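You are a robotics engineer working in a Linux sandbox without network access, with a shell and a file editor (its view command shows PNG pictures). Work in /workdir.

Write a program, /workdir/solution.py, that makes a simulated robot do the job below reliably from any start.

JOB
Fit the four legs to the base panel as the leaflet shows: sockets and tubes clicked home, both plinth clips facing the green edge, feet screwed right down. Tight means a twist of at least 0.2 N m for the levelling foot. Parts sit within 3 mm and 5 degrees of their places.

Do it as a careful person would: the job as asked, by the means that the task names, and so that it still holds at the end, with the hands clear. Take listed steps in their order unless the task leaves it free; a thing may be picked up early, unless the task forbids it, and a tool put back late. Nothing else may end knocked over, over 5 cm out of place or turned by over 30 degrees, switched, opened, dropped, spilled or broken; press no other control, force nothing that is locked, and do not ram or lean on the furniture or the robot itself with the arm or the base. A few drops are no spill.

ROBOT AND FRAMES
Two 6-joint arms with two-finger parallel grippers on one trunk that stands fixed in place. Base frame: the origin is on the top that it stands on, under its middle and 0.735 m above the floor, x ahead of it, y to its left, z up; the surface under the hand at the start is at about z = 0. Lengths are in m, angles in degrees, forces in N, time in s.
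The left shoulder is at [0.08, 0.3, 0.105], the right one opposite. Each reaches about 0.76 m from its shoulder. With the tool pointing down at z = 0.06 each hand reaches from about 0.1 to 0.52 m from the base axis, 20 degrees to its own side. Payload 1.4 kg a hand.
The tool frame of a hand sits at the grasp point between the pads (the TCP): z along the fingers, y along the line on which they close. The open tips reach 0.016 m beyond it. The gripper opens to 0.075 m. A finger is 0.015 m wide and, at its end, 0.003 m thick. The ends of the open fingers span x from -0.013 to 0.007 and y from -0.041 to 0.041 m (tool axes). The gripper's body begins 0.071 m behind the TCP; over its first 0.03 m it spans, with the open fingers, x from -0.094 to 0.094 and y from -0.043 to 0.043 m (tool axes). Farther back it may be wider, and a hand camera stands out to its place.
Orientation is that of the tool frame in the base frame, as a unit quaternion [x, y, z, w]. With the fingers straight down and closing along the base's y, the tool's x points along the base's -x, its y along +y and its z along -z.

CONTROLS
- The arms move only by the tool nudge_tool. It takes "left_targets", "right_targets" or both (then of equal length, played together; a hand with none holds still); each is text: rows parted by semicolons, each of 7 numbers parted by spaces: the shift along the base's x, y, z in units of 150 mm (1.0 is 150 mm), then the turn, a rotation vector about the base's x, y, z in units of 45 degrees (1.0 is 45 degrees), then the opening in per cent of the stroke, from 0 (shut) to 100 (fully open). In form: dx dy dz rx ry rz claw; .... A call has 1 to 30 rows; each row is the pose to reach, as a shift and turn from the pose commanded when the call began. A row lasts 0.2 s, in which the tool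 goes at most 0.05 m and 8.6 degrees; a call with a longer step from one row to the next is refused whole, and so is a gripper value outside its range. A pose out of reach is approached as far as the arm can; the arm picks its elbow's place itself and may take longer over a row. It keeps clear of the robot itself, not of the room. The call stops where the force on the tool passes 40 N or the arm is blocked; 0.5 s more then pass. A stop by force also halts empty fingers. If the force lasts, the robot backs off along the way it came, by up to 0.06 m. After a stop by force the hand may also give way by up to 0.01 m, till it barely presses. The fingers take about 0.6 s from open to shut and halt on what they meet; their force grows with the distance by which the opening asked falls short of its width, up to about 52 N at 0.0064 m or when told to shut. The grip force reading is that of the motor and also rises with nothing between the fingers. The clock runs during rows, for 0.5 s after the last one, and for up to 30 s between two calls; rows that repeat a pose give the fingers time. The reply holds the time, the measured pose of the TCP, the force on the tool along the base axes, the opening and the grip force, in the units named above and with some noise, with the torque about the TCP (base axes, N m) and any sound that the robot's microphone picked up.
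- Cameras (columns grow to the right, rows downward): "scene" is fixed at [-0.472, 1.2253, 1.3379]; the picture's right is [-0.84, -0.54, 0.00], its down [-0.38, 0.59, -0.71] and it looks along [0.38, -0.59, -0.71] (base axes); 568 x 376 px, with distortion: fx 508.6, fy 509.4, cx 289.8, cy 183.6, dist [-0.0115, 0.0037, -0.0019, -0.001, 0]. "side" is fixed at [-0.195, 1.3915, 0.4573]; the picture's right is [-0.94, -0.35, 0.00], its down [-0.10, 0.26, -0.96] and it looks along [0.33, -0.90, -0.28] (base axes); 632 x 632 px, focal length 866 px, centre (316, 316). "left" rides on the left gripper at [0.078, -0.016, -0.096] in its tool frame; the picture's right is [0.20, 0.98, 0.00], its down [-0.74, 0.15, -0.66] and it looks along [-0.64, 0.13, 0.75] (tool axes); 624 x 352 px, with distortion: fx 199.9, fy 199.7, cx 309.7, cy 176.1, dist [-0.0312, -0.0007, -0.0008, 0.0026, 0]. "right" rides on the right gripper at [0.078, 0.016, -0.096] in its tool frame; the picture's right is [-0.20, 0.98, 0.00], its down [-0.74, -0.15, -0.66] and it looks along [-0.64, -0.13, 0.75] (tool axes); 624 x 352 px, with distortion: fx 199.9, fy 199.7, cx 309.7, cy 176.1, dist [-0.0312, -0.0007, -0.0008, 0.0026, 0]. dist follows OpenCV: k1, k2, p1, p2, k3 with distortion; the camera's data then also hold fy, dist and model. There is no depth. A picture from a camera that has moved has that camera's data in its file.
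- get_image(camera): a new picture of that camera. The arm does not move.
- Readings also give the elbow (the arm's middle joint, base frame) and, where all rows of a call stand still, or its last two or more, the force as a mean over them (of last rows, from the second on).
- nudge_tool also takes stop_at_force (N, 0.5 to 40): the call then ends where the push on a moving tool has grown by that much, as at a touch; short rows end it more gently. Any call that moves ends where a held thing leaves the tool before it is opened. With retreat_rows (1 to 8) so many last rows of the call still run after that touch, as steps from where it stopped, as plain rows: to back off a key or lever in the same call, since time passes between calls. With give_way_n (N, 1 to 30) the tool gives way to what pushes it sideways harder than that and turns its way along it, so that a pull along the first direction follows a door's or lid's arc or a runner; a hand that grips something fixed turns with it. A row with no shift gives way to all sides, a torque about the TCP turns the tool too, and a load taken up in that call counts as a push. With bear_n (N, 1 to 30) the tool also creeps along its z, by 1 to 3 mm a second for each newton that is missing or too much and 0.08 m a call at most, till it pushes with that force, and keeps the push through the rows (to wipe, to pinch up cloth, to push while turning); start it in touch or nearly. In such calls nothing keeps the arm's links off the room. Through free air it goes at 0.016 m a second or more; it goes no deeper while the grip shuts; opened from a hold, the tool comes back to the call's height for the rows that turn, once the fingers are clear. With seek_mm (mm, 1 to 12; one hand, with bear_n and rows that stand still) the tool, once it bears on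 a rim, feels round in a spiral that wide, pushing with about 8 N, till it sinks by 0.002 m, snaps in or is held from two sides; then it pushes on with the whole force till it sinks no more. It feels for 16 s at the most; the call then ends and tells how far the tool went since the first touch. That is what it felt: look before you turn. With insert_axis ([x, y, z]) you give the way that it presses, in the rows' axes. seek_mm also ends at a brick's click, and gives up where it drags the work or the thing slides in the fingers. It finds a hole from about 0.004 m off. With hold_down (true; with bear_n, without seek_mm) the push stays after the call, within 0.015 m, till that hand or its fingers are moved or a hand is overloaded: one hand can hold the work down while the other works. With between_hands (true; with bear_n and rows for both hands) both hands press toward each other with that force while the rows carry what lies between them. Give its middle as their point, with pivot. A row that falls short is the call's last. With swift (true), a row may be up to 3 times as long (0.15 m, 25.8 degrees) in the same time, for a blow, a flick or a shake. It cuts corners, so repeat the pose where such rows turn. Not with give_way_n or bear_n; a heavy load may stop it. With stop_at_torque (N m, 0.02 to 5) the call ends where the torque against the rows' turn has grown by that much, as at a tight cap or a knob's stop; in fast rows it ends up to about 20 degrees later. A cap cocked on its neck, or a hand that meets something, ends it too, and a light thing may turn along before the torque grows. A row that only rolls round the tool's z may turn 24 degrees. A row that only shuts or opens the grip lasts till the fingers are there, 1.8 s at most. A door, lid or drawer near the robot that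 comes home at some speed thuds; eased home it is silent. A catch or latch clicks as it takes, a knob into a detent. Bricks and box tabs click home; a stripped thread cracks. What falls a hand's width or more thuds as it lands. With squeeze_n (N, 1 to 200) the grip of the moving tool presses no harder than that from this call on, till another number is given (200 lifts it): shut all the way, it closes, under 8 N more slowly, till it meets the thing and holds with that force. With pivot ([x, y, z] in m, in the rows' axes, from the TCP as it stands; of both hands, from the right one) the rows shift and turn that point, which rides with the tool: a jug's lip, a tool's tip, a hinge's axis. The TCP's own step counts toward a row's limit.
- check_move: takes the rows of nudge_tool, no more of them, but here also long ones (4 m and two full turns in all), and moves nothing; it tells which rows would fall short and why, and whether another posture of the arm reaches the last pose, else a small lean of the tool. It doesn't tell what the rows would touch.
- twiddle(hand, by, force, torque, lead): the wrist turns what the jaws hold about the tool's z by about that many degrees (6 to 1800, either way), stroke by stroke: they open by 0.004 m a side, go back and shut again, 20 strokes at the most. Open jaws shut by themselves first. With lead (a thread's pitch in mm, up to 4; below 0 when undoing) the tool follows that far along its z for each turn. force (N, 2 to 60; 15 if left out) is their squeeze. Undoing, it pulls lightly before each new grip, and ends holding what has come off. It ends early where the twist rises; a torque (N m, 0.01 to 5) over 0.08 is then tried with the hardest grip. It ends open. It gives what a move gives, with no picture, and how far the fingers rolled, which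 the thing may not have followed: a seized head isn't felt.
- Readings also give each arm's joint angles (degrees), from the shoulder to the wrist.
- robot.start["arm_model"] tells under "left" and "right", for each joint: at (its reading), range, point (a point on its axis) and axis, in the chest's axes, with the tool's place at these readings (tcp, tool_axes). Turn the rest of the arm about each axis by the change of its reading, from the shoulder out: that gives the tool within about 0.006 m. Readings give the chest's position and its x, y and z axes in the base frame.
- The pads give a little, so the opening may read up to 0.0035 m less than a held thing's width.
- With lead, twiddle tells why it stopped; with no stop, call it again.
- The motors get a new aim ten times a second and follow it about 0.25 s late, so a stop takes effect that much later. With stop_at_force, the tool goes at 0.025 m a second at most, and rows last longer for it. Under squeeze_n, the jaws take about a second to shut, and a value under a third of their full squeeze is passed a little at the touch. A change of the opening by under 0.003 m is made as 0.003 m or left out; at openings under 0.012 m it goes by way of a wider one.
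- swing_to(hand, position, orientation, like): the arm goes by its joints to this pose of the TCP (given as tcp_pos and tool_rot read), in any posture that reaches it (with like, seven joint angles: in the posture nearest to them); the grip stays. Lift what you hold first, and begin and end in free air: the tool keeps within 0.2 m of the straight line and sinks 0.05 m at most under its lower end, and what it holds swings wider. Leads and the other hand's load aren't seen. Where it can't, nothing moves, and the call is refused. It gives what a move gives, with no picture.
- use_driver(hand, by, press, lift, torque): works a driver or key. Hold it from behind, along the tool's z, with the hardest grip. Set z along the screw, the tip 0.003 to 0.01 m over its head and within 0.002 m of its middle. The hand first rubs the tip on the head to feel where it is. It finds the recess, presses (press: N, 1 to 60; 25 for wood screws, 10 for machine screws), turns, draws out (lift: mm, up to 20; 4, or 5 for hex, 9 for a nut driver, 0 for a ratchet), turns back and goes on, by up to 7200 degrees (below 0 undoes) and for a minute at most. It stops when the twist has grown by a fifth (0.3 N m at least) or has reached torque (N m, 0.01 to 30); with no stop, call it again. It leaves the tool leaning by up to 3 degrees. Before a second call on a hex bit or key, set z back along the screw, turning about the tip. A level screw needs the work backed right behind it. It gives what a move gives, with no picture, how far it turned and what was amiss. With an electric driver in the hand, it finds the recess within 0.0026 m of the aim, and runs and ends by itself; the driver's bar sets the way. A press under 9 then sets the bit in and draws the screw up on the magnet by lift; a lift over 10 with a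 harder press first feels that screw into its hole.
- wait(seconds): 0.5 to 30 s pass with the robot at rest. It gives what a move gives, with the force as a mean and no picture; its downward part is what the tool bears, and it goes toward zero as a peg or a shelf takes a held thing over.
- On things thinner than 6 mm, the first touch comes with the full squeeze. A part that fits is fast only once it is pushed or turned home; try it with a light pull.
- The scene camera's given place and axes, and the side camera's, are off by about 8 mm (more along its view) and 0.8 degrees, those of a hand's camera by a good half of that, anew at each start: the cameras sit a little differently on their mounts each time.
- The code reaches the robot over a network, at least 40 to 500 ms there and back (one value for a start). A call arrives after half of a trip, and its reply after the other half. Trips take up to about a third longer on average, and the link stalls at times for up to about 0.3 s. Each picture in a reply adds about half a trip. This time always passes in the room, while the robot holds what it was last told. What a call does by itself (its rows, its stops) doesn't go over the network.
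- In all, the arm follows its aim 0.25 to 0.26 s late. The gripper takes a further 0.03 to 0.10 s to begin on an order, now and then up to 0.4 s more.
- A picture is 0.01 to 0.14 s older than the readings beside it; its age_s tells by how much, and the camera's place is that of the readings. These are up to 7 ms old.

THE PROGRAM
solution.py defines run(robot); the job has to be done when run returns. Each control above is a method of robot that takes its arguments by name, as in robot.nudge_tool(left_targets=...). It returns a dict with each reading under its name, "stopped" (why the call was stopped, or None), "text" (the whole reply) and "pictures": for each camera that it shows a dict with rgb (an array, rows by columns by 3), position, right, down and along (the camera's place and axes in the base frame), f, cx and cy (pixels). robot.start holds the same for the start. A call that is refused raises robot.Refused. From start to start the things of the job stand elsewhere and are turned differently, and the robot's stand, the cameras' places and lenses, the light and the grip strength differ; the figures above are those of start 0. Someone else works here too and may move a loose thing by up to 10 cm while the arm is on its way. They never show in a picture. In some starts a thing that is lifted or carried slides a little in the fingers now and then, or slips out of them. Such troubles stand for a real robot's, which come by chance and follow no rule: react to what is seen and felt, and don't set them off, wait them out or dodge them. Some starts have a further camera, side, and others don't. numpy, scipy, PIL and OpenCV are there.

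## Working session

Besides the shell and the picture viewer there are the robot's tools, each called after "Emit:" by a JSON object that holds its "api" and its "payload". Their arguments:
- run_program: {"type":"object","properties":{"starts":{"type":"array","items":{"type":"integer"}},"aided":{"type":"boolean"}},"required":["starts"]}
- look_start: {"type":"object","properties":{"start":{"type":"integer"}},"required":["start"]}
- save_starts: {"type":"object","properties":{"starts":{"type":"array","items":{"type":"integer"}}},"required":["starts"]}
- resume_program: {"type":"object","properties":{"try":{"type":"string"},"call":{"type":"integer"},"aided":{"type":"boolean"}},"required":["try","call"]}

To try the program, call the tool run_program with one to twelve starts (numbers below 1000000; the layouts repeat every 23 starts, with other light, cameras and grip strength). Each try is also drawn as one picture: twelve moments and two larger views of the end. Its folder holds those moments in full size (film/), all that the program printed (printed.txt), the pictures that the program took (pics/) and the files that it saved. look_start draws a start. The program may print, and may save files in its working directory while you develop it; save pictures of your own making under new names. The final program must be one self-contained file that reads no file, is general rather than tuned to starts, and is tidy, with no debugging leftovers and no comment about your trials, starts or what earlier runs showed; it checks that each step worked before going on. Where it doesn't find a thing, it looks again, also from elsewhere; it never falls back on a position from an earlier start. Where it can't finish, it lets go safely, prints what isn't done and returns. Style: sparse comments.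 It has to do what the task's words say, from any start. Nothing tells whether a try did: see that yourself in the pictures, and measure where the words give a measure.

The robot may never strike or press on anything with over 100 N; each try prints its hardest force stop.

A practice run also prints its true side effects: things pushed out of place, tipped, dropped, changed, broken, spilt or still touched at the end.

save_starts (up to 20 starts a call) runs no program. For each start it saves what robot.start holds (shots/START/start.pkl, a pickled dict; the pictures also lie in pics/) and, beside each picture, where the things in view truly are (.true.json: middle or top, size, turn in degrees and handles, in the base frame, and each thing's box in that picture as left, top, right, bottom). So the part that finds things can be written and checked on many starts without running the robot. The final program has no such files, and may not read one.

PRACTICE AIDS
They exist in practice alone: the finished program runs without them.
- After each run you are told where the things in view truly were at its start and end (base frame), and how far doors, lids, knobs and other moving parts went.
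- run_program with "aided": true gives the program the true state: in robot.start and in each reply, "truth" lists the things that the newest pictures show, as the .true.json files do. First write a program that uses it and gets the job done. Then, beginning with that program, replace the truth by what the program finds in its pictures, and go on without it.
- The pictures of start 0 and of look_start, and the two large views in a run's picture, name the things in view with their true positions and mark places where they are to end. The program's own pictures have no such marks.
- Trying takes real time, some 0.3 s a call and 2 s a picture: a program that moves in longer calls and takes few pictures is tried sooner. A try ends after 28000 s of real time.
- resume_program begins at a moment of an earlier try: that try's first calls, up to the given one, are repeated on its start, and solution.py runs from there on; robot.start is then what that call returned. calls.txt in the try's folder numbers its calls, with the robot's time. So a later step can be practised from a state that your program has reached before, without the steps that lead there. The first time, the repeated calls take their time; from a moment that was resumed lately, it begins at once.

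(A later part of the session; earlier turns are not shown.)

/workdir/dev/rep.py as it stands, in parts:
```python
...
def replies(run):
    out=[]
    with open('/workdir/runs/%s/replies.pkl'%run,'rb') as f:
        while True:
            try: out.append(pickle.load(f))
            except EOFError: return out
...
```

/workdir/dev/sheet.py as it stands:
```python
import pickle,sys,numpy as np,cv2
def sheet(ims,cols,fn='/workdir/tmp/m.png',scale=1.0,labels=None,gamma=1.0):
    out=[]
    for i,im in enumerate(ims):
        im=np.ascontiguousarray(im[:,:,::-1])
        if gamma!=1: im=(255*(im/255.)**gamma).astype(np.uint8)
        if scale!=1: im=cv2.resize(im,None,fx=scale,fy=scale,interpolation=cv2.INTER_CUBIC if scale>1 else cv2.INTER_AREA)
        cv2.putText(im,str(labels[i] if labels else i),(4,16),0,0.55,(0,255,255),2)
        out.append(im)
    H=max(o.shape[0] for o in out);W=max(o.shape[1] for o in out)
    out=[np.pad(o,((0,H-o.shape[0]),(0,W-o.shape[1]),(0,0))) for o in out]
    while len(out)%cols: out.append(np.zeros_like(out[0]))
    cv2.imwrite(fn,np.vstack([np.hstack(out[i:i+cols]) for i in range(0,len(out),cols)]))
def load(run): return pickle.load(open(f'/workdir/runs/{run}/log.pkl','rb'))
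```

```bash
cd /workdir/dev; cat room.py cell.py plan.py
```

```text
# Keeping clear

LEAFLET = Shape(boxes=[([0, -0.205, -0.02], [0.025, 0.215, 0.305]), ([0, -0.14, -0.02], [0.1, 0.15, 0.26]), ([0, -1.0, -0.02], [0.1, -0.54, 0.33])])
LEAFLET_ON_PANEL = pose(ry(20 * DEG), [0.162, 0, -PANEL_TOP])
SURROUNDINGS = Shape(boxes=[([0.37, -2, -0.1], [1, 2, 0.22]), ([-0.2, -1.2, -0.1], [0.16, -0.64, 0.05]), ([-0.3, 0.8, -0.1], [0.4, 1.3, 0.3])])
MAST = Shape([(0.055, -0.1, 0.7)])
SHOULDER = Shape([(0.055, -0.11, 0.06)], [([-0.037, -0.102, -0.11], [0.037, 0.102, -0.085])])


def link_balls(at):
    """Balls along the upper arm, the forearm and the wrist."""
    s, e, w, c = (at[..., i:i + 1, :] for i in range(1, 5))
    t = np.linspace(0.25, 1, 4)[:, None]
    return np.concatenate([s + t * (e - s), e + t * (w - e), c], -2)


def part_balls(kind):
    shape = SHAPES[kind]
    P = [r * ring(10) + z * EZ for r, z0, z1 in shape.cylinders for z in np.linspace(z0, z1, 2 + int((z1 - z0) / 0.025))]
    P += [np.array(np.meshgrid(*box.T)).reshape(3, -1).T for box in shape.boxes]
    return np.c_[np.vstack(P), np.zeros(len(np.vstack(P)))]


class Room:
    def __init__(self, arms):
        self.arms, self.panel, self.parts, self.floor = arms, None, [], 0.11
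        self.litter = np.ones(GRID.shape[:2], np.float32)

    def on_panel(self, grid):
        return np.moveaxis((grid - self.panel.T[:2, 3]) @ self.panel.T[:2, :2], -1, 0)

    def table(self, inset=0.0):
        """The cells round the panel where loose parts may lie."""
        u, v = self.on_panel(GRID)
        inside = (u < 0.35 - inset) & (np.abs(v) < 0.6 - 2 * inset) & (GRID[..., 0] > 0.02 + 2 * inset)
        return inside & ~((u > 0.14 - inset) & (np.abs(v) < 0.2 + inset)) & (np.maximum(np.abs(u), np.abs(v)) > 0.145 + inset)

    def clearance(self, arm, Q, opening, load=None, skip=(), resting=False):
        """Least distance of the hand and forearm from anything for each row of joints; load is (kind, pose in the hand)."""
        T, at = arm.frames(np.asarray(Q))
        balls = hand_balls(arm.hand, opening)
        if load:
            carried = part_balls(load[0])
            balls = np.vstack([balls, np.c_[apply(load[1], carried[:, :3]), carried[:, 3]]])
        P = np.concatenate([link_balls(at)[:, 4:], apply(T, balls[:, :3])], 1)
        radius = np.r_[[0.04] * 5, balls[:, 3]]
        scale = np.where(radius == 0, 4.0 if resting else 1.0, 1.0)
        D = np.minimum(scale * (P[..., 2] - self.floor), np.hypot(self.litter[cell_of(P[..., :2])], scale * np.maximum(P[..., 2] - PANEL_TOP, 0)))
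        things = [(MAST, np.eye(4))] + [(SHOULDER, shift(arm_base(hand))) for hand in SIGN]
        if self.panel:
            things += [(SURROUNDINGS, self.panel.T), (LEAFLET, self.panel.T @ LEAFLET_ON_PANEL)]
        for shape, U in things:
            D = np.minimum(D, shape.distance(apply(inv(U), P)))
        for part in self.parts:
            if part not in skip and part is not arm.held:
                U = part.pose
                near = ((P - U[:3, 3]) ** 2).sum(2) < 0.13 ** 2
                D[near] = np.minimum(D[near], part.shape.distance(apply(inv(U), P[near])))
        least = (D - radius).min(1)
        other = next(a for a in self.arms if a is not arm)
        U, joints = other.frames(other.q)
        centres = np.vstack([link_balls(joints), apply(U, np.array([[-0.04, 0, -0.11], [-0.03, 0, -0.04], [0.05, 0, -0.1], [0, 0, 0]]))])
        few = np.r_[np.arange(5), np.arange(5, P.shape[1], 5), np.flatnonzero(radius > 0.02)]
        least = np.minimum(least, (np.linalg.norm(P[:, few, None] - centres, axis=3).min(2) - radius[few]).min(1) - 0.085)
        own = np.linalg.norm(P[:, few[few >= 5], None] - link_balls(at)[:, None, :4], axis=3).min(2) - radius[few[few >= 5]]
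        return np.minimum(least, own.min(1) - 0.045)

    def route(self, arm, goal, rng, start=None, opening=None, room=0.02):
        """Joint waypoints to the goal that keep clear of everything, or None."""
        start = arm.q if start is None else start
        load = arm.held and (arm.held.kind, arm.held.T)
        opening = max(arm.width, arm.opening) if opening is None else opening
        ends = self.clearance(arm, [start, goal], opening, load)

        def free(a, b):
            n = 2 + int(np.abs((b - a) * [0.5, 0.5, 0.45, 0.25, 0.2, 0.12]).sum() / 0.025)
            Q = np.linspace(a, b, n + 1)
            tcp = fk(arm.hand, Q)[:, :3, 3]
            need = np.min([c - 0.002 + 0.25 * np.linalg.norm(tcp - fk(arm.hand, q)[:3, 3], axis=1) for c, q in zip(ends, (start, goal))], 0)
            return all((self.clearance(arm, Q[k], opening, load) > np.minimum(need[k], room)).all() for k in (slice(2, None, 4), slice(None)) if len(Q[k]))

        def lifted(q, by):
            return np.clip(q - by * np.array([0, 1, 0.3, -0.3, 0, 0]), LOW + 3 * DEG, HIGH - 3 * DEG)

        if free(start, goal):
            return [goal]
        for by in np.array([8, 16, 25, 36, 50]) * DEG:
            for path in ([lifted((start + goal) / 2, by)], [lifted(start, by)], [lifted(goal, by)], [lifted(start, by), lifted(goal, by)]):
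                if all(free(a, b) for a, b in zip([start, *path], [*path, goal])):
                    return [*path, goal]
        trees = [[[start]], [[goal]]]
        for i in range(300):
            via = np.clip(lifted(start + rng.uniform(-0.1, 1.1) * (goal - start), rng.uniform(0, 45) * DEG) + rng.normal(0, 18 * DEG, 6),
                          LOW + 4 * DEG, HIGH - 4 * DEG)
            if self.clearance(arm, [via], opening, load)[0] < room:
                continue
            linked = []
            for tree in trees:
                near = [p for p in [tree[0], min(tree, key=lambda p: np.abs(p[-1] - via).sum())] if free(p[-1], via)]
                if near:
                    tree.append(near[0] + [via])
                    linked.append(tree[-1])
            if len(linked) == 2:
                return linked[0][1:] + linked[1][-2::-1]
        return None


# Looking round

FIRST_VIEWS = np.array([[25, -10, 100, 75, 40, -90], [0, 0, 85, 75, 40, -90], [-30, -5, 95, 75, 40, -90], [-35, -20, 100, 70, 0, 0]]) * DEG
PARKED = np.array([95, -15, 100, 80, 0, 0]) * DEG
COUNT = {'socket': 4, 'tube': 4, 'clip': 2, 'foot': 4}


def mirrored(arm, q):
    return q * np.array([-1, 1, 1, 1, -1, -1]) ** (arm.hand == 'right')


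def sight(shot, C, cells):
    """How well a camera at each of the poses C sees each spot of the table."""
    Q = apply(inv(C), np.c_[cells, np.full(len(cells), 0.02)])
    d2 = (Q ** 2).sum(-1)
    return shot.sees(Q.reshape(-1, 3), 15).reshape(d2.shape) * (C[..., 2, 3, None] ** 2 / d2) ** 3 / d2


class Cell(Room):
    def __init__(self, robot):
        self.belief, self.rng, self.last_seen = Belief(), np.random.default_rng(0), {}
        super().__init__([Arm(robot, hand, self.belief) for hand in SIGN])

    def travel(self, arm, goal, opening=None):
        if not arm.in_step:
            arm.swing(np.clip(arm.q, LOW + DEG, HIGH - DEG))
        if opening is not None and abs(opening - arm.opening) > 0.002:
            arm.grip(opening)
        path = self.route(arm, goal, self.rng)
        note('travel', arm.hand, goal / DEG, path and len(path))
        if path is None:
            raise Halted('the %s arm found no clear way' % arm.hand)
        arm.follow(path, 0.9)

    def park(self, arm):
        if np.abs(arm.q - mirrored(arm, PARKED)).max() > 10 * DEG:
            self.travel(arm, mirrored(arm, PARKED))

    def clear_for(self, arm):
        self.park(next(a for a in self.arms if a is not arm))

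    def match(self, shot, things):
        """Learn from where the picture shows these things; gives their fits."""
        arm, fits = shot.arm, {}
        now = arm.q, arm.lean
        if shot.joints[0] is not arm.q:
            arm.moved(*shot.joints)
        for thing in things:
            if np.linalg.norm(thing.pose[:3, 3] - arm.camera[:3, 3]) < 0.6:
                fit = fits[thing] = Fit(shot, arm, thing, [o for o in self.parts if o is not thing], self.rng)
                if fit.sound:
                    self.belief.learn(fit.A, fit.H, fit.g)
        note('fits', shot, fits)
        if now[0] is not arm.q:
            arm.moved(*now)
        return fits

    def views(self, shots):
        out = []
        for shot in shots:
            now = shot.arm.q, shot.arm.lean
            shot.arm.moved(*shot.joints)
            out.append((shot, shot.arm.camera))
            shot.arm.moved(*now)
        return out

    def calibrate(self, arm, shots):
        """Find the panel in the pictures and tie the arm's geometry to it."""
        guesses = [(*panel_guess(shot, C), shot, C) for shot, C in self.views(shots)]
        now = arm.q, arm.lean
        for score, T, shot, C in sorted(guesses, key=lambda g: -g[0]):
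            if score > 1.2:
                if self.panel is None:
                    self.panel = Thing('panel', T)
                    self.belief.join(self.panel, spread(0.05, 0.0002, 0.02, 8))
                arm.moved(*shot.joints)
                H, back = np.diag(spread(0.012, 0.015, 6, 4) ** -2.0), inv(self.panel.T)
                self.belief.learn(adjoint(back) @ (self.panel.jacobian() - arm.jacobian(camera=True)), H, H @ twist(back @ arm.camera @ inv(C) @ T))
                arm.moved(*now)
                if any(fit.sound for fit in self.match(shot, [self.panel]).values()):
                    return sum(fit.sound for other in shots if other is not shot for fit in self.match(other, [self.panel]).values()) > 0
        return False

    def scan(self, arm, cells, shots, most, need):
        """Take more pictures until these spots of the table are well seen."""
        Q = mirrored(arm, self.rng.uniform([-70, -25, 45, 45, -45, -110], [115, 55, 125, 84, 45, 110], (9000, 6)) * DEG)
        T = arm.frames(Q)[0]
        C = T @ arm.mount
        keep = np.flatnonzero((C[:, 2, 2] < -0.8) & (C[:, 2, 3] < 0.36) & (T[:, 2, 3] > 0.15))[:900]
        gains = sight(arm.blinkers, C[keep], cells)
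        seen = sum(sight(shot, camera, cells) for shot, camera in self.views(shots)) + np.zeros(len(cells))
        for _ in range(most):
            gain = (np.sqrt(np.minimum(seen + gains, need)) - np.sqrt(np.minimum(seen, need))).mean(1) / np.sqrt(need)
            if gain.max() < 0.03:
                break
            for i in np.argsort(0.02 * np.abs(Q[keep] - arm.q).max(1) - gain / gain.max() * 0.2)[:60]:
                if self.clearance(arm, Q[keep[i]][None], arm.opening)[0] > 0.03 and self.route(arm, Q[keep[i]], self.rng):
                    self.travel(arm, Q[keep[i]])
                    shots.append(arm.look())
                    self.match(shots[-1], [self.panel])
                    seen += gains[i]
                    break

    def add(self, kind, T):
        part = Thing(kind, T)
        self.belief.join(part, part.unrest())
        self.parts.append(part)
        return part

    def drop(self, part):
        """Forget a part that is not where it was thought to be."""
        self.last_seen[part.kind] = part.pose[:2, 3]
        self.parts.remove(part)
        self.belief.members.remove(part)

    def missing(self, kind):
        return COUNT[kind] - sum(p.kind == kind for p in self.parts)

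    def over_panel(self):
        return np.abs(self.on_panel(GRID)).max(0) < 0.14

    def take_stock(self, views, area):
        """Check the loose parts in this area against the views, and add those that are new."""
        for part in [p for p in self.parts if p.parent is None and area[cell_of(p.T[:2, 3])]]:
            score = judge(best_views(views, part.T[:3, 3]), part.kind, part.T, [p for p in self.parts if p is not part], spread(0.002, 0, 0, 3), self.rng)[0]
            if 0 != score < 0.45:
                note('gone', part.kind, part.T[:3, 3], score)
                self.drop(part)
        for part in self.parts:
            area = area & (np.linalg.norm(GRID[:, :, None] - beads(part.kind, part.pose)[0][:, :2], axis=3).min(2) > 0.028)
        new = []
        for score, kind, T in detect(views, area, PANEL_TOP * self.over_panel(), self.parts, self.rng):
            note('found', kind, score, T[:3, 3], T[:3, 2])
            if self.missing(kind) and all(clearance(kind, T, p.kind, p.pose) > -0.012 for p in self.parts):
                new.append(self.add(kind, T))
        return new

    def search(self, kind):
        """Look for a missing part, first near where one was last seen, then all over the table."""
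        centre = self.last_seen.get(kind)
        for radius in (0.14, 0.3, 1.0) if centre is not None else (1.0, 1.0):
            distance = np.linalg.norm(GRID - (self.panel.T[:2, 3] if centre is None else centre), axis=2)
            area, shots = (self.table() | self.over_panel()) & (distance < radius), []
            nearest = np.linalg.norm(GRID - arm_base('left')[:2], axis=2) < np.linalg.norm(GRID - arm_base('right')[:2], axis=2) + 0.05
            for arm, share in zip(self.arms, (area & nearest, area & ~nearest)):
                if share.sum() > 0.2 * area.sum():
                    self.clear_for(arm)
                    self.scan(arm, GRID[::8, ::8][share[::8, ::8]], shots, 3 + int(4 * radius), 14.0)
            new = self.take_stock(self.views(shots), area)
            for shot in shots:
                self.match(shot, new)
            if not self.missing(kind):
                return

    def survey(self):
        shots = []
        for arm in self.arms:
            T = fk(arm.hand, arm.q)
            arm.swing(ik(arm.hand, shift((0.14 - T[2, 3]) * EZ) @ T))
        for arm in self.arms:
            own = []
            for q in [*FIRST_VIEWS, *(FIRST_VIEWS[::-1] + np.array([-12, 0, 0, 0, 0, 10]) * DEG)]:
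                self.travel(arm, mirrored(arm, q), 0.0)
                own.append(arm.look())
                if len(own) % len(FIRST_VIEWS) == 0 and self.calibrate(arm, own):
                    break
            else:
                raise Halted('the panel was not found')
            shots += own
            v = -SIGN[arm.hand] * self.on_panel(GRID)[1]
            self.scan(arm, GRID[::8, ::8][(self.table() & (v > 0) & (v < 0.52))[::8, ::8]], shots, 6, 9.0)
            self.park(arm)
        views = self.views(shots)
        self.litter = litter(views, self.over_panel())
        self.take_stock(views, self.table())
        for arm in self.arms:
            self.belief.reset(arm.slot, 0.5 * arm.doubt)
        self.belief.reset(self.panel.slot, spread(0.002, 0.0002, 0.02, 0.5))
        for shot in shots:
            self.match(shot, [self.panel] + self.parts)
        self.floor = 0.0

    def observe(self, arm, first=()):
        """Take a picture and bring all that it shows up to date."""
        shot = arm.look()
        rest = sorted((p for p in self.parts if p not in first), key=lambda p: np.linalg.norm(p.pose[:3, 3] - arm.camera[:3, 3]))
        return self.match(shot, [self.panel, *rest[:8], *first])


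# Choosing grasps

class Grasp:
    """The tool's pose in a part's frame, and the part's width between the pads."""

    def __init__(self, width, height, tilt, turn=0, back=0.0, ahead=0.0, gape=0.02, cost=0.0):
        self.T = shift(ahead * EX) @ pose(rz(turn * DEG)) @ pose(tool_rot(0, tilt * DEG), [-back, 0, height])
        self.width, self.opening, self.cost, self.tilt = width, min(width + gape, STROKE), cost, tilt


GRASPS = {'socket': [Grasp(0.043, 0.015, t, cost=(t < 0 or t > 45) * 2.0) for t in (-60, -45, -30, -15, 0, 10, 20, 30, 45, 60)],
          'tube': [Grasp(0.030, 0.036, t) for t in (0, 15, 30, 45)] +
                  [Grasp(w, h, t, back=np.sign(t) * 0.005, gape=0.016, cost=c + extra) for w, h, extra in ((0.034, 0.002, 0), (0.030, 0.036, 2))
                   for t, c in ((60, 0), (70, 1), (90, 2), (-45, 0), (-55, 1), (-70, 2), (-90, 2), (-125, 2), (115, 2))],
          'clip': [Grasp(0.042, 0.012, t, turn + off, gape=0.016, cost=abs(off) / 10) for turn in (0, 180) for off in (0, -22, 22) for t in (-20, 0, 15, 30, 45)] +
                  [Grasp(0.056, 0.012, t, turn, ahead=0.007) for turn in (90, -90) for t in (-20, 0, 15, 30, 45)],
          'foot': [Grasp(0.0574, 0.017, t, cost=(t < 0) * 2.0) for t in (-30, -15, 0, 10, 20, 30, 40, 50)]}
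RESTS = {'socket': [pose(rz(a) @ ry(27.5 * DEG), 0.022 * EZ) for a in np.arange(0, 360, 90) * DEG],
         'tube': [shift(0.0535 * EZ)] + [pose(rz(a) @ ry(np.pi / 2), 0.017 * EZ) for a in np.arange(0, 360, 45) * DEG],
         'clip': [pose(rz(a), 0.009 * EZ) for a in np.arange(0, 360, 30) * DEG],
         'foot': [shift(0.021 * EZ)]}
TURNS = pose(rz(np.arange(0, 360, 10) * DEG))
NEVER, REGRASP = 1000.0, 12.0


def raised(T, by):
    return shift(by * EZ) @ T


def backed(T, by):
    """The tool pose drawn back, half upward and half along the fingers."""
    return shift(by * unit(EZ - T[..., :3, 2])) @ T


def stances(room, arm, kind, poses, hold, opening, skip, low=0.0, high=0.03, push=0.0):
    """The cost of having the tool at hold in the frame of a part, for each of its poses and each turn about its axis."""
    tool = np.array(poses)[:, None] @ TURNS[:1 if kind == 'clip' else None] @ hold
    cost = np.full(tool.shape[:2], NEVER)
    ok = (np.abs(tool[..., 2, 1]) < 0.55) & (tool[..., 2, 2] < -0.25)
    Q = arm.readings_for(np.array([raised(tool[ok], low), raised(tool[ok], high), backed(raised(tool[ok], low), 0.055)]))
    spare = margin(Q).min(0)
    Q, spare, ok[ok] = Q[:, spare > 3 * DEG], spare[spare > 3 * DEG], spare > 3 * DEG
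    if ok.any():
        gap = room.clearance(arm, Q.reshape(-1, 6), opening, skip=skip, resting=True).reshape(3, -1).min(0)
        T, at, axes = chain(arm.hand, Q[0])
        levers = np.cross(axes, T[:, None, :3, 3] - at)[:, 3:, 2]
        cost[ok] = np.where(gap < 0.002, NEVER, (np.maximum(0.016 - gap, 0) / 0.005) ** 2 + (np.maximum(14 * DEG - spare, 0) / (6 * DEG)) ** 2 +
                            ((levers / 0.06) ** 2).sum(1) * (0.05 + push) + 0.2 * Q[0, :, 5] ** 2 + (T[:, 2, 1] / 0.25) ** 2)
    return cost


def pick_costs(room, arm, part, grasp, poses=None, push=0.0):
    return grasp.cost + stances(room, arm, part.kind, [part.pose] if poses is None else poses, grasp.T, grasp.opening, [part, *part.below], push=push)


def seat_costs(room, arm, part, hold, opening, seat, low=None):
    return stances(room, arm, part.kind, [seat.pose], hold, opening, [part, *seat.below], seat.release if low is None else low, seat.entry + 0.025, seat.push)[0]


def sweep(costs):
    """The longest run of usable turns: the angle at its anticlockwise end, and its length."""
    ok = np.tile(costs < 20, 2)
    runs = [min(np.argmin(np.r_[ok[k + len(costs):k:-1], False]), 18) for k in range(len(costs))]
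    k = int(np.argmax([n - 0.01 * np.roll(costs, -k - 1)[::-1][:n].sum() for k, n in enumerate(runs)]))
    return k * 10 * DEG, (runs[k] - 1) * 10 * DEG


def resting_places(room, part):
    """Poses in which the part could be put down for a fresh grip: mid-panel, and on bare table before each arm."""
    cells = GRID[::8, ::8]
    others = np.vstack([beads(p.kind, p.pose)[0][:, :2] for p in room.parts if p is not part] + [np.ones(2)])
    free = np.minimum(np.linalg.norm(cells[..., None, :] - others, axis=3).min(2) - 0.03, room.litter[::8, ::8] + 0.02)
    spots = [room.panel.T[:3, 3]] if np.linalg.norm(others - room.panel.T[:2, 3], axis=1).min() > 0.1 else []
    for arm in room.arms:
        reach = np.linalg.norm(cells - arm_base(arm.hand)[:2], axis=2)
        score = np.where(room.table(0.07)[::8, ::8], np.minimum(free, 0.1) - 0.2 * np.abs(reach - 0.33), 0)
        for _ in range(2):
            at = np.unravel_index(score.argmax(), score.shape)
            if free[at] > (0.065 if part.kind == 'tube' else 0.045) and score[at] > 0:
                spots.append(np.r_[cells[at], 0])
            score[np.linalg.norm(cells - cells[at], axis=2) < 0.12] = 0
    return np.array([shift(p) @ rest for p in spots for rest in RESTS[part.kind]]).reshape(-1, 4, 4)


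def detours(room, part, ways, direct):
    """Resting places with the cost still to come from each, and that cost for each way of holding the part."""
    poses = resting_places(room, part)
    there = np.array([pick_costs(room, arm, part, grasp, poses).min(1) for arm, grasp in ways])
    to_go, rest = direct, None
    for _ in range(3):
        rest = (there + to_go[:, None]).min(0, initial=NEVER) + REGRASP
        to_go = np.minimum(direct, (there + rest).min(1, initial=NEVER))
    return poses, rest, to_go
```

```bash
cd /workdir/runs; grep -v "align\|fits\|travel\|checkpoint\|choose" 013_start3/notes.txt | cut -c1-220 | tail -70
```

```text
245 #144 in hand 0.0418 [-0.1 0.2 -0.2 3.6 -0.5 19.8] True
248 #147 in hand 0.0418 [0.2 0.2 -0.5 3.6 -0.8 19.7] True
255 #153 in hand 0.0418 [0.4 0.2 -0.7 3.6 -0.9 19.6] True
255 #153 hover [-1.2 0.7 17.5 1.6 1.0]
259 #155 sunk [0.3 0.2 9.0 0.6 1.5] [-2.4 0.7 0.8]
261 #156 tried [0.0 -0.3 4.8 0.5 1.0] [1.2 -0.6 8.6]
262 #157 push 3 [-0.1 -0.1 5.2 0.5 1.0] [1.1 -0.5 6.8] 0.0418
264 #158 push 12 [0.3 -0.5 3.2 0.4 0.9] [1.0 -0.2 13.1] 0.0418
266 #159 push 17 [0.3 -0.7 1.4 0.3 0.9] [0.6 -0.5 17.7] 0.0418
268 #160 push 22 [0.6 -0.6 -1.2 0.3 0.9] [0.3 0.1 21.6] 0.0418
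269 #161 said ['heard: snap']
269 #161 push 27 [0.9 -0.9 -4.4 0.1 1.1] [-2.0 0.8 24.0] 0.0418
277 #166 left [-0.22 -0.092 -0.249 -0.243 0.604] 169.2
277 #166 truth [0.454 0.151 0.028] ([0.455, 0.15, 0.028], -80.0, 1)
277 #166 reach right socket [0.335 -0.21 0.022] tilt 30
299 #177 gripped 0.041 [0.212 -0.25 0.691 0.659 0.758 -0.396]
302 #180 in hand 0.041 [-0.438 0.265 -0.661 -0.415 -0.788 -0.543] True
302 #180 deliver 0 0.7291
308 #184 in hand 0.041 [-0.601 0.301 -0.335 -0.147 -0.483 -0.187] True
313 #188 in hand 0.041 [-0.538 0.312 -0.314 -0.105 -0.61 -0.076] True
316 #191 in hand 0.041 [-0.512 0.32 -0.405 -0.07 -0.677 -0.024] True
320 #195 in hand 0.041 [-0.499 0.329 -0.396 -0.032 -0.679 0.049] True
320 #195 hover [-0.6 -1.7 18.2 0.6 0.4]
324 #197 sunk [-0.0 0.4 9.7 -0.0 -1.0] [-0.9 -1.1 1.3]
326 #198 tried [0.3 0.7 4.8 0.0 -0.7] [-0.3 1.0 10.2]
327 #199 push 3 [-0.0 0.6 5.1 0.1 -0.6] [-0.5 0.8 6.6] 0.041
329 #200 push 12 [0.9 1.4 3.4 0.2 -0.5] [-0.9 0.7 15.1] 0.041
331 #201 push 17 [1.2 1.5 2.3 0.1 -0.5] [-0.4 0.4 19.3] 0.041
333 #202 push 22 [2.3 3.6 0.0 -0.1 -1.0] [-0.9 0.3 21.8] 0.041
334 #203 push 27 [3.8 5.7 -3.9 -0.6 -1.7] [-0.7 0.2 25.0] 0.041
336 #204 said ['heard: snap']
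336 #204 push 32 [4.1 7.3 -7.9 -0.6 -2.0] [-0.9 -0.3 28.0] 0.041
344 #209 left [-0.418 0.19 -0.634 0.015 0.07] 170
344 #209 truth [0.275 -0.019 0.027] ([0.275, -0.02, 0.028], -112.0, 0)
344 #209 reach left socket [0.139 0.196 0.022] tilt 10
367 #221 gripped 0.0414 [0.2 0.5 0.9 -1.3 0.6 -3.6]
371 #225 in hand 0.0414 [-0.6 0.0 -1.5 1.0 -0.9 4.3] True
371 #225 deliver 1 0.003744
376 #229 in hand 0.0414 [-0.7 0.1 -1.6 2.0 -1.2 9.8] True
380 #232 in hand 0.0414 [-0.4 0.2 -1.6 2.1 -1.3 10.0] True
391 #241 in hand 0.0414 [-0.3 0.2 -1.7 2.2 -1.4 10.3] True
395 #245 in hand 0.0414 [-0.2 0.2 -1.7 2.3 -1.5 10.4] True
395 #245 hover [-2.0 0.8 16.7 0.2 0.2]
399 #247 sunk [-0.1 0.2 9.9 -1.0 1.0] [-0.6 0.2 1.4]
401 #248 tried [0.5 0.4 5.1 -0.1 0.5] [1.0 0.0 9.8]
402 #249 push 3 [0.3 0.4 5.2 -0.1 0.4] [0.9 -0.5 7.6] 0.0414
404 #250 push 12 [0.6 0.1 4.1 -0.1 0.5] [0.4 -0.3 14.8] 0.0414
405 #251 push 17 [0.9 0.1 3.1 -0.1 0.5] [-0.3 -0.6 18.3] 0.0414
407 #252 push 22 [1.0 0.2 0.8 0.0 0.5] [0.4 -0.2 21.5] 0.0414
408 #253 said ['heard: snap']
408 #253 push 27 [2.4 -0.5 -2.1 -0.3 0.6] [-0.4 -0.3 23.9] 0.0414
415 #258 left [-0.12 -0.002 0.122 -0.162 0.719] 139.3
415 #258 truth [0.273 0.15 0.028] ([0.275, 0.15, 0.028], -21.0, 1)
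415 #258 reach right tube [0.42 -0.301 0.017] tilt 70
430 #264 TROUBLE the tube has moved
447 #276 found tube 0.9345 [0.352 -0.228 0.017] [-0.88 -0.476 0.0]
447 #276 found clip 0.933 [0.53 -0.319 0.009] [0.0 0.0 1.0]
447 #276 reach left tube [0.215 0.448 0.018] tilt -55
460 #279 TROUBLE the left arm: out of reach
463 #281 reach left tube [0.215 0.448 0.018] tilt -55
466 #283 TROUBLE the left arm: out of reach
469 #285 reach left tube [0.215 0.448 0.018] tilt -55
473 #287 TROUBLE the left arm: out of reach
475 #289 reach left tube [0.215 0.448 0.018] tilt -55
479 #291 TROUBLE the left arm: out of reach
481 #293 reach left tube [0.215 0.448 0.018] tilt -55
485 #295 TROUBLE the left arm: out of reach
488 #297 reach left tube [0.215 0.448 0.018] tilt -55
491 #299 TROUBLE the left arm: out of reach
494 #301 end 
```

```bash
cd /workdir/runs; sed -n '/found tube 0.9345/,$p' 013_start3/notes.txt | cut -c1-260 | head -24; echo; for s in 5 12; do echo == $s; grep -v "align\|fits\|travel\|checkpoint\|choose\|in hand" 013_start$s/notes.txt | grep -v "^ \|^Trace" | cut -c1-200 | tail -28; done
```

```text
447 #276 found tube 0.9345 [0.352 -0.228 0.017] [-0.88 -0.476 0.0]
447 #276 found clip 0.933 [0.53 -0.319 0.009] [0.0 0.0 1.0]
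447 #276 fits v074 t81/0.94/0.4 c90/0.90/0.7
447 #276 fits v075 t68/0.94/1.3 c39/0.97/1.0
447 #276 fits v076 t93/0.96/0.8 c90/0.93/0.8
447 #276 choose [[9.1 24.0 2.9 6.5] [10.1 24.0 4.7 24.0] [9.8 24.0 2.9 6.5] [9.7 24.0 3.8 6.9]]
447 #276 reach left tube [0.215 0.448 0.018] tilt -55
447 #276 travel right [-95.0 -15.0 100.0 80.0 -0.0 -0.0] 1
456 #278 travel left [28.9 -39.5 145.6 41.0 -19.5 -11.7] 2
460 #279 TROUBLE the left arm: out of reach
463 #281 choose [[9.1 24.0 2.9 6.5] [10.1 24.0 4.7 24.0] [9.8 24.0 2.9 6.5] [9.7 24.0 3.8 6.9]]
463 #281 reach left tube [0.215 0.448 0.018] tilt -55
465 #282 travel left [28.9 -39.5 145.6 41.0 -19.5 -11.7] 1
466 #283 TROUBLE the left arm: out of reach
469 #285 choose [[9.1 24.0 2.9 6.5] [10.1 24.0 4.7 24.0] [9.8 24.0 2.9 6.5] [9.7 24.0 3.8 6.9]]
469 #285 reach left tube [0.215 0.448 0.018] tilt -55
472 #286 travel left [28.9 -39.5 145.6 41.0 -19.5 -11.7] 1
473 #287 TROUBLE the left arm: out of reach
475 #289 choose [[9.1 24.0 2.9 6.5] [10.1 24.0 4.7 24.0] [9.8 24.0 2.9 6.5] [9.7 24.0 3.8 6.9]]
475 #289 reach left tube [0.215 0.448 0.018] tilt -55
478 #290 travel left [28.9 -39.5 145.6 41.0 -19.5 -11.7] 1
479 #291 TROUBLE the left arm: out of reach
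481 #293 choose [[9.1 24.0 2.9 6.5] [10.1 24.0 4.7 24.0] [9.8 24.0 2.9 6.5] [9.7 24.0 3.8 6.9]]
481 #293 reach left tube [0.215 0.448 0.018] tilt -55

== 5
594 #405 push 12 [0.0 0.8 -1.4 -0.1 -0.7] [-0.5 0.6 9.1] 0.0319
596 #406 push 17 [0.4 0.4 -1.8 -0.2 -0.6] [-1.2 1.1 14.4] 0.0319
597 #407 push 22 [1.0 0.3 -2.3 -0.3 -0.2] [-1.0 1.2 19.4] 0.0319
599 #408 push 27 [2.7 -1.7 -6.0 -0.9 0.4] [-0.9 0.6 22.6] 0.0319
600 #409 push 32 [3.4 -2.7 -7.4 -1.1 0.6] [-1.0 0.6 26.0] 0.0319
602 #410 push 36 [4.6 -3.1 -7.8 -1.2 0.7] [-0.7 -0.0 30.6] 0.0319
610 #416 left [-1.8 4.0 -0.0 1.3 -2.9] 111.3
610 #416 truth [0.269 0.079 0.076] ([0.275, 0.081, 0.077], -164.0, 0)
610 #416 reach left tube [0.268 0.081 0.076] tilt 15
623 #427 gripped 0.0326 [0.2 -0.3 1.3 0.4 0.4 -0.6]
623 #427 TROUBLE the fingers missed the tube
629 #431 reach left tube [0.268 0.081 0.076] tilt 15
641 #441 gripped 0.0297 [-1.1 0.3 -0.7 0.4 -0.5 -0.1]
642 #442 push 3 [0.03 -0.597 0.073 -0.035 0.085] [-0.4 0.6 5.1] 0.0297
644 #443 push 12 [0.528 -0.813 -0.617 -0.144 0.174] [-0.2 0.0 11.5] 0.0297
646 #444 push 17 [1.0 -0.9 -1.0 -0.2 0.3] [-0.9 0.6 15.8] 0.0297
647 #445 push 22 [1.4 -0.9 -1.5 -0.2 0.3] [0.1 0.1 20.6] 0.0297
649 #446 push 27 [3.4 -3.6 -5.7 -0.9 0.9] [-0.5 0.6 23.2] 0.0297
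650 #447 push 32 [3.6 -4.4 -6.7 -1.0 1.2] [-1.0 0.4 26.6] 0.0297
652 #448 push 36 [4.0 -4.7 -6.9 -1.1 1.2] [-0.2 0.2 30.9] 0.0297
660 #454 left [0.111 -0.469 0.347 -0.045 0.051] 110
660 #454 truth [0.268 0.081 0.077] ([0.275, 0.08, 0.077], -164.0, 0)
660 #454 reach left tube [0.268 0.08 0.077] tilt 15
672 #464 gripped 0.0326 [-0.3 0.1 1.1 0.9 -0.0 -0.2]
672 #464 crash Traceback (most recent call last):
ValueError: list.remove(x): x not in list

672 #464 end 
== 12
556 #410 left [0.6 -0.3 -1.3 -0.2 -0.3] -60.06
556 #410 truth [0.269 0.086 0.075] ([0.275, 0.079, 0.077], -27.0, 0)
556 #410 reach left tube [0.183 0.46 0.017] tilt 70
568 #415 TROUBLE the tube has moved
584 #429 found tube 0.9121 [0.187 0.542 0.017] [0.065 0.998 0.0]
584 #429 reach left tube [0.187 0.542 0.017] tilt 70
597 #439 gripped 0.0329 [-0.913 0.274 0.711 0.568 0.332 -0.064]
600 #442 deliver 1 1.487
616 #457 hover [-1.5 1.7 32.6 0.7 -2.8]
619 #459 sunk [0.3 0.7 22.8 -1.5 -0.3] [0.5 1.3 -1.2]
620 #460 tried [0.6 0.4 15.6 -0.7 -0.4] [0.91 -0.59 0.5]
622 #461 push 3 [0.2 1.0 1.3 -0.5 -0.4] [-0.4 0.1 4.1] 0.0327
624 #462 push 12 [0.9 2.2 -1.9 -0.8 -0.6] [-0.8 -0.2 11.4] 0.0327
626 #463 push 17 [2.2 3.6 -3.6 -1.2 -0.5] [-0.1 0.5 15.7] 0.0327
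627 #464 TROUBLE the left arm: out of reach
630 #467 TROUBLE the left arm: out of reach
633 #470 TROUBLE the left arm: out of reach
635 #472 reach left tube [0.268 0.255 0.072] tilt 15
640 #475 TROUBLE the left arm: out of reach
642 #477 reach left tube [0.268 0.255 0.072] tilt 15
660 #488 gripped 0.0329 [0.1 0.9 1.2 1.0 1.2 2.7]
660 #488 TROUBLE the fingers missed the tube
666 #492 reach left tube [0.268 0.256 0.076] tilt 15
677 #503 gripped 0.0329 [-0.8 1.1 0.8 0.4 0.5 0.1]
677 #503 crash Traceback (most recent call last):
ValueError: list.remove(x): x not in list

677 #503 end 
```

```bash
cd /workdir/runs; sed -n '/reach .* clip/,$p' 013_start7/notes.txt | grep -v "align" | cut -c1-260 | head -70
```

```text
680 #449 reach left clip [0.451 0.443 0.009] tilt 30
682 #450 travel left [15.1 12.5 104.0 36.0 -17.1 -24.3] 2
686 #453 fits v097 c90/0.29/2.7!
686 #453 TROUBLE the clip has moved
689 #455 travel left [35.7 12.4 86.8 71.7 22.2 -68.9] 1
695 #459 fits v098 p25/1.00/0.5!
695 #459 travel left [52.9 29.1 69.6 46.5 40.9 -78.3] 1
700 #463 fits v099
700 #463 travel left [42.3 20.4 78.7 79.0 39.2 -95.6] 1
705 #467 fits v100 p166/1.00/1.0
705 #467 found clip 0.9008 [0.45 0.443 0.009] [0.0 0.0 1.0]
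705 #467 fits v101 c90/0.99/0.7
705 #467 fits v102 c90/0.87/1.2
705 #467 fits v103 c69/0.88/2.2
705 #467 choose [[24.0 2.8] [24.0 3.4]]
705 #467 reach left clip [0.449 0.442 0.009] tilt 30
705 #467 travel left [27.5 35.8 69.0 82.1 26.8 110.7] 1
716 #471 fits v104 p80/0.99/3.4 s13/1.00/0.9! t35/0.71/1.2 s36/0.81/1.0 c90/0.70/1.1
721 #475 fits v105 p59/0.95/1.5 t38/0.71/1.2 s33/0.70/0.9 c90/0.52/2.3!
724 #477 gripped 0.0413 [0.1 0.0 -0.4 -0.6 -1.2 0.1]
727 #480 fits v106 p66/0.98/2.5 f31/0.81/1.0 t40/0.68/1.1 s35/0.74/0.8 c71/0.56/1.2!
729 #482 fits v107 p66/0.98/2.1 f31/0.87/1.2 t40/0.68/1.0 s35/0.71/0.7 c72/0.56/0.4!
729 #482 in hand 0.0413 [-0.1 0.0 0.4 0.1 1.3 0.1] False
729 #482 deliver 0 0.253
729 #482 travel left [-63.9 16.1 74.0 72.5 -28.5 -56.0] 2
736 #486 fits v108 p115/1.00/2.0 t43/1.00/1.6 s24/1.00/1.3 t56/0.89/1.2 s47/1.00/0.6 t19/1.00/1.3 f55/1.00/0.8 t34/0.97/1.3 c41/0.71/1.0
736 #486 in hand 0.0413 [-1.1 0.2 0.5 0.5 -0.4 0.2] True
739 #489 fits v109 p141/1.00/1.3 t31/1.00/1.0 s36/1.00/0.4 t58/0.88/0.8 s50/1.00/0.8 t23/0.78/0.3 f56/1.00/0.9 t25/0.92/0.7 c32/0.62/0.6
739 #489 in hand 0.0413 [-0.84 0.193 0.283 0.524 -0.445 0.026] True
742 #492 fits v110 p137/1.00/1.0 t33/1.00/0.9 s34/1.00/0.4 t58/0.83/0.6 s49/0.98/0.7 t26/0.77/0.1 f57/1.00/0.8 t28/0.93/0.6 c31/0.68/0.3
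742 #492 in hand 0.0413 [-0.732 0.204 0.152 0.509 -0.423 -0.088] True
742 #492 hover [0.4 0.6 85.0 0.4 -0.2]
745 #494 sunk [-0.2 0.9 76.6 -0.2 0.9] [-0.39 0.26 0.11]
747 #495 tried [0.7 -1.3 59.9 -0.4 1.4] [0.7 -2.8 0.7]
749 #498 fits v111 p140/1.00/0.8 t16/1.00/0.9 s76/1.00/0.7 t66/0.80/1.0 s57/0.95/1.0 t33/0.82/0.8 f48/1.00/0.4 t14/1.00/0.3! c15/0.60/0.7!
751 #500 fits v112 p139/1.00/0.7 t16/1.00/0.7 s76/1.00/0.8 t66/0.80/0.9 s58/0.95/0.9 t33/0.85/0.7 f48/1.00/0.2 t14/1.00/0.3! c24/0.21/2.3!
751 #500 in hand 0.0413 [-0.736 0.203 0.142 0.51 -0.424 -0.086] False
755 #504 fits v113 p140/1.00/0.6 t15/1.00/0.7! s78/1.00/1.2 t67/0.78/0.9 s58/0.95/0.6 t33/0.91/0.8 f48/0.98/0.6 t12/1.00/0.3! c23/0.17/2.6!
757 #506 fits v114 p140/1.00/0.5 t15/1.00/0.8! s78/1.00/0.9 t67/0.78/0.6 s58/0.95/0.6 t32/0.84/0.6 f48/1.00/0.3 t12/1.00/0.3! c24/0.08/1.9!
757 #506 in hand 0.0413 [-0.741 0.203 0.153 0.509 -0.423 -0.087] False
760 #509 fits v115 p140/1.00/0.9 t17/1.00/0.5 s77/1.00/1.0 t66/0.82/0.7 s58/0.95/0.7 t23/0.83/1.0 f48/1.00/0.4 c23/0.04/1.8!
761 #511 fits v116 p140/1.00/0.8 t17/1.00/0.5 s77/1.00/0.9 t66/0.82/0.6 s58/0.95/0.6 t23/0.96/1.0 f48/1.00/0.5 c27/0.04/1.6!
761 #511 in hand 0.0413 [-0.746 0.202 0.164 0.509 -0.421 -0.084] False
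761 #511 hover [0.2 0.3 51.6 0.4 -0.5]
765 #513 sunk [-0.3 -0.3 43.1 -0.1 0.7] [-0.19 0.92 0.56]
766 #514 tried [-0.8 -1.0 28.2 0.1 0.9] [1.2 -2.5 0.8]
768 #515 clip [-1.1 -0.6 21.9 0.2 0.3] 0.531 [1.3 -3.4 0.4]
769 #517 fits v117 p142/1.00/2.5 s66/1.00/0.9 t71/0.75/1.7 s62/0.90/0.9 t26/0.81/0.9 f48/1.00/0.5 c38/0.08/2.2!
770 #519 fits v118 p141/1.00/2.3 s66/1.00/0.8 t71/0.72/1.5 s62/0.90/0.9 t26/0.77/0.9 f48/1.00/0.2
770 #519 in hand 0.0413 [-0.736 0.203 0.148 0.51 -0.42 -0.085] False
772 #520 clip [-0.9 -0.8 9.6 0.4 0.0] 0.4827 [0.5 -0.9 1.0]
774 #522 fits v119 p136/1.00/1.8 t21/0.76/2.4 s57/1.00/1.4 t72/0.68/3.1 s66/0.91/1.9 t15/0.87/0.5! f50/0.96/1.9
776 #524 fits v120 p135/1.00/1.7 t22/0.77/1.8 s57/1.00/1.5 t72/0.69/2.3 s66/0.89/1.5 t15/0.87/0.5! f50/0.96/1.4
776 #524 in hand 0.0413 [-0.701 0.205 0.127 0.517 -0.422 -0.083] False
777 #525 clip [-1.3 -0.9 4.8 0.4 -0.0] 0.4175 [0.9 -1.4 1.2]
779 #527 fits v121 p131/0.99/2.5 s54/1.00/1.1 t74/0.66/1.6 s65/0.91/0.4 t18/0.83/0.5 f51/1.00/0.5
780 #529 fits v122 p131/0.99/2.4 s54/1.00/1.1 t74/0.73/1.5 s64/0.91/0.3 t22/0.86/0.6 f51/1.00/0.5
780 #529 in hand 0.0413 [-0.691 0.207 0.107 0.52 -0.424 -0.086] False
787 #534 fits v123 p149/1.00/1.1 t47/0.87/1.2 s41/1.00/0.7 t65/0.82/1.3 s56/0.95/0.2 t42/0.90/0.9 s19/1.00/0.2 f45/1.00/0.6
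787 #534 left [-0.2 -0.5 4.9 0.4 -0.1] 0.2576
787 #534 truth [0.279 -0.022 0.064] ([0.267, -0.021, 0.059], -90.0, 0)
787 #534 checkpoint 
787 #534 choose [[24.0]]
787 #534 TROUBLE no clip can be reached
791 #536 choose [[24.0]]
791 #536 TROUBLE no clip can be reached
795 #538 choose [[24.0]]
795 #538 TROUBLE no clip can be reached
800 #540 choose [[24.0]]
800 #540 TROUBLE no clip can be reached
```

```bash
cd /workdir/dev; cat rep.py v.py; python3 - <<'E'
from rep import *
import pickle
def load(p):
    out=[]
    with open(p,'rb') as f:
        while True:
            try: out.append(pickle.load(f))
            except EOFError: return out
for run,calls in (('013_start3',(279,283)),('013_start12',(464,467))):
    R=load('/workdir/runs/%s/replies.pkl'%run)
    for n,name,kw,r in R:
        if n in calls: print(n,name,str(kw)[:300],'\n',r['text'][:900],'\n')
E
```

```text
from off import *
def replies(run):
    out=[]
    with open('/workdir/runs/%s/replies.pkl'%run,'rb') as f:
        while True:
            try: out.append(pickle.load(f))
            except EOFError: return out
def track(run):
    cmd={};out=[]
    for n,name,kw,r in replies(run):
        if name=='get_image': continue
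        h=None
        if name=='swing_to': h=kw['hand'];cmd[h]=pose(Rot.from_quat(kw['orientation']).as_matrix(),kw['position'])
        if name=='nudge_tool':
            h='left' if 'left_targets' in kw else 'right';rows=kw[h+'_targets'].split(';');v=np.array(rows[-1].split(),float)
            cmd[h]=pose(Rot.from_rotvec(v[3:6]*45*DEG).as_matrix()@cmd[h][:3,:3],cmd[h][:3,3]+v[:3]*.15)
        if h:
            T=pose(Rot.from_quat(r[h+'_tool_rot']).as_matrix(),r[h+'_tcp_pos'])
            out.append((n,name,h,cmd[h],T,r,kw))
            if r['stopped']: cmd[h]=T
    return out
import sys,cv2,numpy as np
from sheet import sheet
# v.py run:n[,n..] ... [c=cols] [s=scale] [crop]
cols,scale,crop,g=2,0.75,False,0.75
ims,labs=[],[]
for a in sys.argv[1:]:
    if a.startswith('c='): cols=int(a[2:])
    elif a.startswith('s='): scale=float(a[2:])
    elif a=='crop': crop=True
    else:
        r,ns=a.split(':');a,b=r.split('_');r='%03d_start%s'%(int(a),b)
        for n in ns.split(','):
            im=cv2.imread('/workdir/runs/%s/v%03d.jpg'%(r,int(n)))[:,:,::-1];ims.append(im);labs.append('%s:%s'%(b,n))
if crop: ims=[im[40:460,240:700] for im in ims]
sheet(ims,cols,scale=scale,labels=labs,gamma=g)
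279 nudge_tool {'left_targets': '0.16309 0.07369 -0.04338 0.10787 -0.00224 -0.08006 66.66667; 0.34130 0.12646 -0.07921 0.21564 -0.02250 -0.16009 66.66667; 0.53151 0.15504 -0.10744 0.32116 -0.06075 -0.23981 66.66667; 0.72990 0.15671 -0.12808 0.42229 -0.11677 -0.31888 66.66667; 0.93203 0.12942 -0.14125 0.51692 -0.19 
 time: 460.1
left_tcp_pos: [0.2191, 0.4357, 0.0849]
left_tool_rot: [-0.383, 0.86, 0.19, 0.28]
left_force: [-0.5, 0.3, 0.4]
left_torque: [-0.04, -0.02, -0.03]
left_finger_gap: 0.0504
left_grip_force: 0.0
left_joint angles: [-28.8, -40.0, 0.0, 145.2, 39.1, 108.2, 13.3]
left_elbow: [-0.0709, 0.2282, 0.3072]
left hand out of reach, approached as far as the arm can: row 16 (row 16: the arm would meet the robot's body; short by 0.013 m and 4.0 degrees)
right_tcp_pos: [0.0436, -0.5075, 0.1956]
right_tool_rot: [0.732, 0.67, -0.093, 0.084]
right_force: [-0.8, -1.5, 1.1]
right_torque: [-0.01, -0.02, -0.02]
right_finger_gap: 0.05
right_grip_force: 0.1
right_joint angles: [-94.4, -15.0, 0.0, 100.5, 80.1, 90.2, 0.6]
right_elbow: [0.064, -0.252, 0.3601]
left joints allow a turn about the tool's z of: [0.0, -110.0]
chest position: [0.0001, 0.0001, 0.105]
chest axes: [[1.0, 0.0, 0.0], [0.0, 1.0, 0.0], [0 

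283 nudge_tool {'left_targets': '-0.11273 -0.00688 -0.06909 0.00173 0.12277 -0.01310 66.66667; -0.11273 -0.00688 -0.06909 0.00173 0.12277 -0.01310 66.66667'} 
 time: 466.4
left_tcp_pos: [0.2176, 0.4356, 0.0835]
left_tool_rot: [-0.382, 0.861, 0.19, 0.275]
left_force: [0.1, 0.5, -0.5]
left_torque: [0.02, -0.04, -0.02]
left_finger_gap: 0.0504
left_grip_force: 0.0
left_joint angles: [-28.9, -39.9, 0.0, 145.3, 39.4, 108.2, 13.2]
left_elbow: [-0.0711, 0.228, 0.3081]
left hand out of reach, approached as far as the arm can: row 1 (row 1: the arm would meet the robot's body; short by 0.012 m and 3.0 degrees)
right_tcp_pos: [0.0435, -0.5071, 0.1953]
right_tool_rot: [0.732, 0.67, -0.093, 0.084]
right_force: [-0.7, -1.0, 1.7]
right_torque: [-0.01, -0.02, 0.01]
right_finger_gap: 0.05
right_grip_force: 0.0
right_joint angles: [-94.5, -15.1, 0.0, 100.6, 80.1, 90.2, 0.6]
right_elbow: [0.064, -0.252, 0.3601]
left joints allow a turn about the tool's z of: [0.0, -110.0]
chest position: [0.0001, 0.0001, 0.105]
chest axes: [[1.0, 0.0, 0.0], [0.0, 1.0, 0.0], [0.0, 

464 nudge_tool {'left_targets': '-0.02850 0.00904 -0.03182 0.00721 0.03492 -0.00916 0.00000; -0.05778 0.01868 -0.06289 0.01432 0.07000 -0.01782 0.00000; -0.08781 0.02890 -0.09317 0.02131 0.10521 -0.02598 0.00000; -0.08781 0.02890 -0.09317 0.02131 0.10521 -0.02598 0.00000; -0.08781 0.02890 -0.09317 0.02131 0.10521  
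 time: 626.6
left_tcp_pos: [0.2595, 0.2374, 0.0723]
left_tool_rot: [-0.145, 0.822, 0.078, 0.545]
left_force: [-0.4, 0.3, 17.4]
left_torque: [0.1, 0.04, -0.03]
left_finger_gap: 0.0327
left_grip_force: 51.7
left_joint angles: [55.7, -43.2, 0.0, 160.1, 30.2, 151.9, 55.5]
left_elbow: [-0.0311, 0.433, 0.297]
left hand out of reach, approached as far as the arm can: row 1 (row 1: the arm would meet the robot's body; short by 0.005 m and 1.0 degrees)
right_tcp_pos: [0.0412, -0.5051, 0.1945]
right_tool_rot: [0.733, 0.668, -0.093, 0.083]
right_force: [-0.5, -0.4, -0.2]
right_torque: [0.0, 0.01, 0.03]
right_finger_gap: 0.0504
right_grip_force: 0.1
right_joint angles: [-95.2, -15.5, 0.0, 101.1, 80.1, 90.1, 0.1]
right_elbow: [0.065, -0.2499, 0.3591]
left joints allow a turn about the tool's z of: [0.0, -30.0]
chest position: [-0.0, 0.0, 0.105]
chest axes: [[1.0, 0.0, 0.0002], [0.0, 1.0, 0.0001], [-0. 

467 nudge_tool {'left_targets': '-0.04405 -0.00932 -0.04142 0.00504 0.05525 -0.02358 66.66667; -0.09109 -0.01440 -0.08081 0.01098 0.11131 -0.04390 66.66667; -0.14082 -0.01520 -0.11782 0.01791 0.16800 -0.06088 66.66667; -0.19296 -0.01174 -0.15211 0.02594 0.22512 -0.07447 66.66667; -0.24412 -0.02328 -0.08085 0.02856 
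 time: 629.7
left_tcp_pos: [0.2371, 0.2387, 0.0339]
left_tool_rot: [-0.103, 0.872, 0.082, 0.472]
left_force: [0.0, -1.1, 3.5]
left_torque: [-0.08, -0.08, -0.02]
left_finger_gap: 0.0499
left_grip_force: 0.3
left_joint angles: [55.5, -41.7, 0.0, 162.7, 33.4, 143.2, 56.0]
left_elbow: [-0.028, 0.428, 0.3018]
left hand out of reach, approached as far as the arm can: row 1 (row 1: the arm would meet the robot's body; short by 0.009 m and 3.0 degrees)
right_tcp_pos: [0.0412, -0.505, 0.1945]
right_tool_rot: [0.733, 0.668, -0.093, 0.083]
right_force: [-0.1, -0.3, 0.3]
right_torque: [-0.01, 0.02, 0.02]
right_finger_gap: 0.0504
right_grip_force: 0.0
right_joint angles: [-95.2, -15.5, 0.0, 101.1, 80.1, 90.1, 0.1]
right_elbow: [0.065, -0.2499, 0.3591]
left joints allow a turn about the tool's z of: [0.0, -30.0]
chest position: [-0.0, 0.0, 0.105]
chest axes: [[1.0, 0.0, 0.0], [0.0, 1.0, 0.0], [0.0, 0.0 
```

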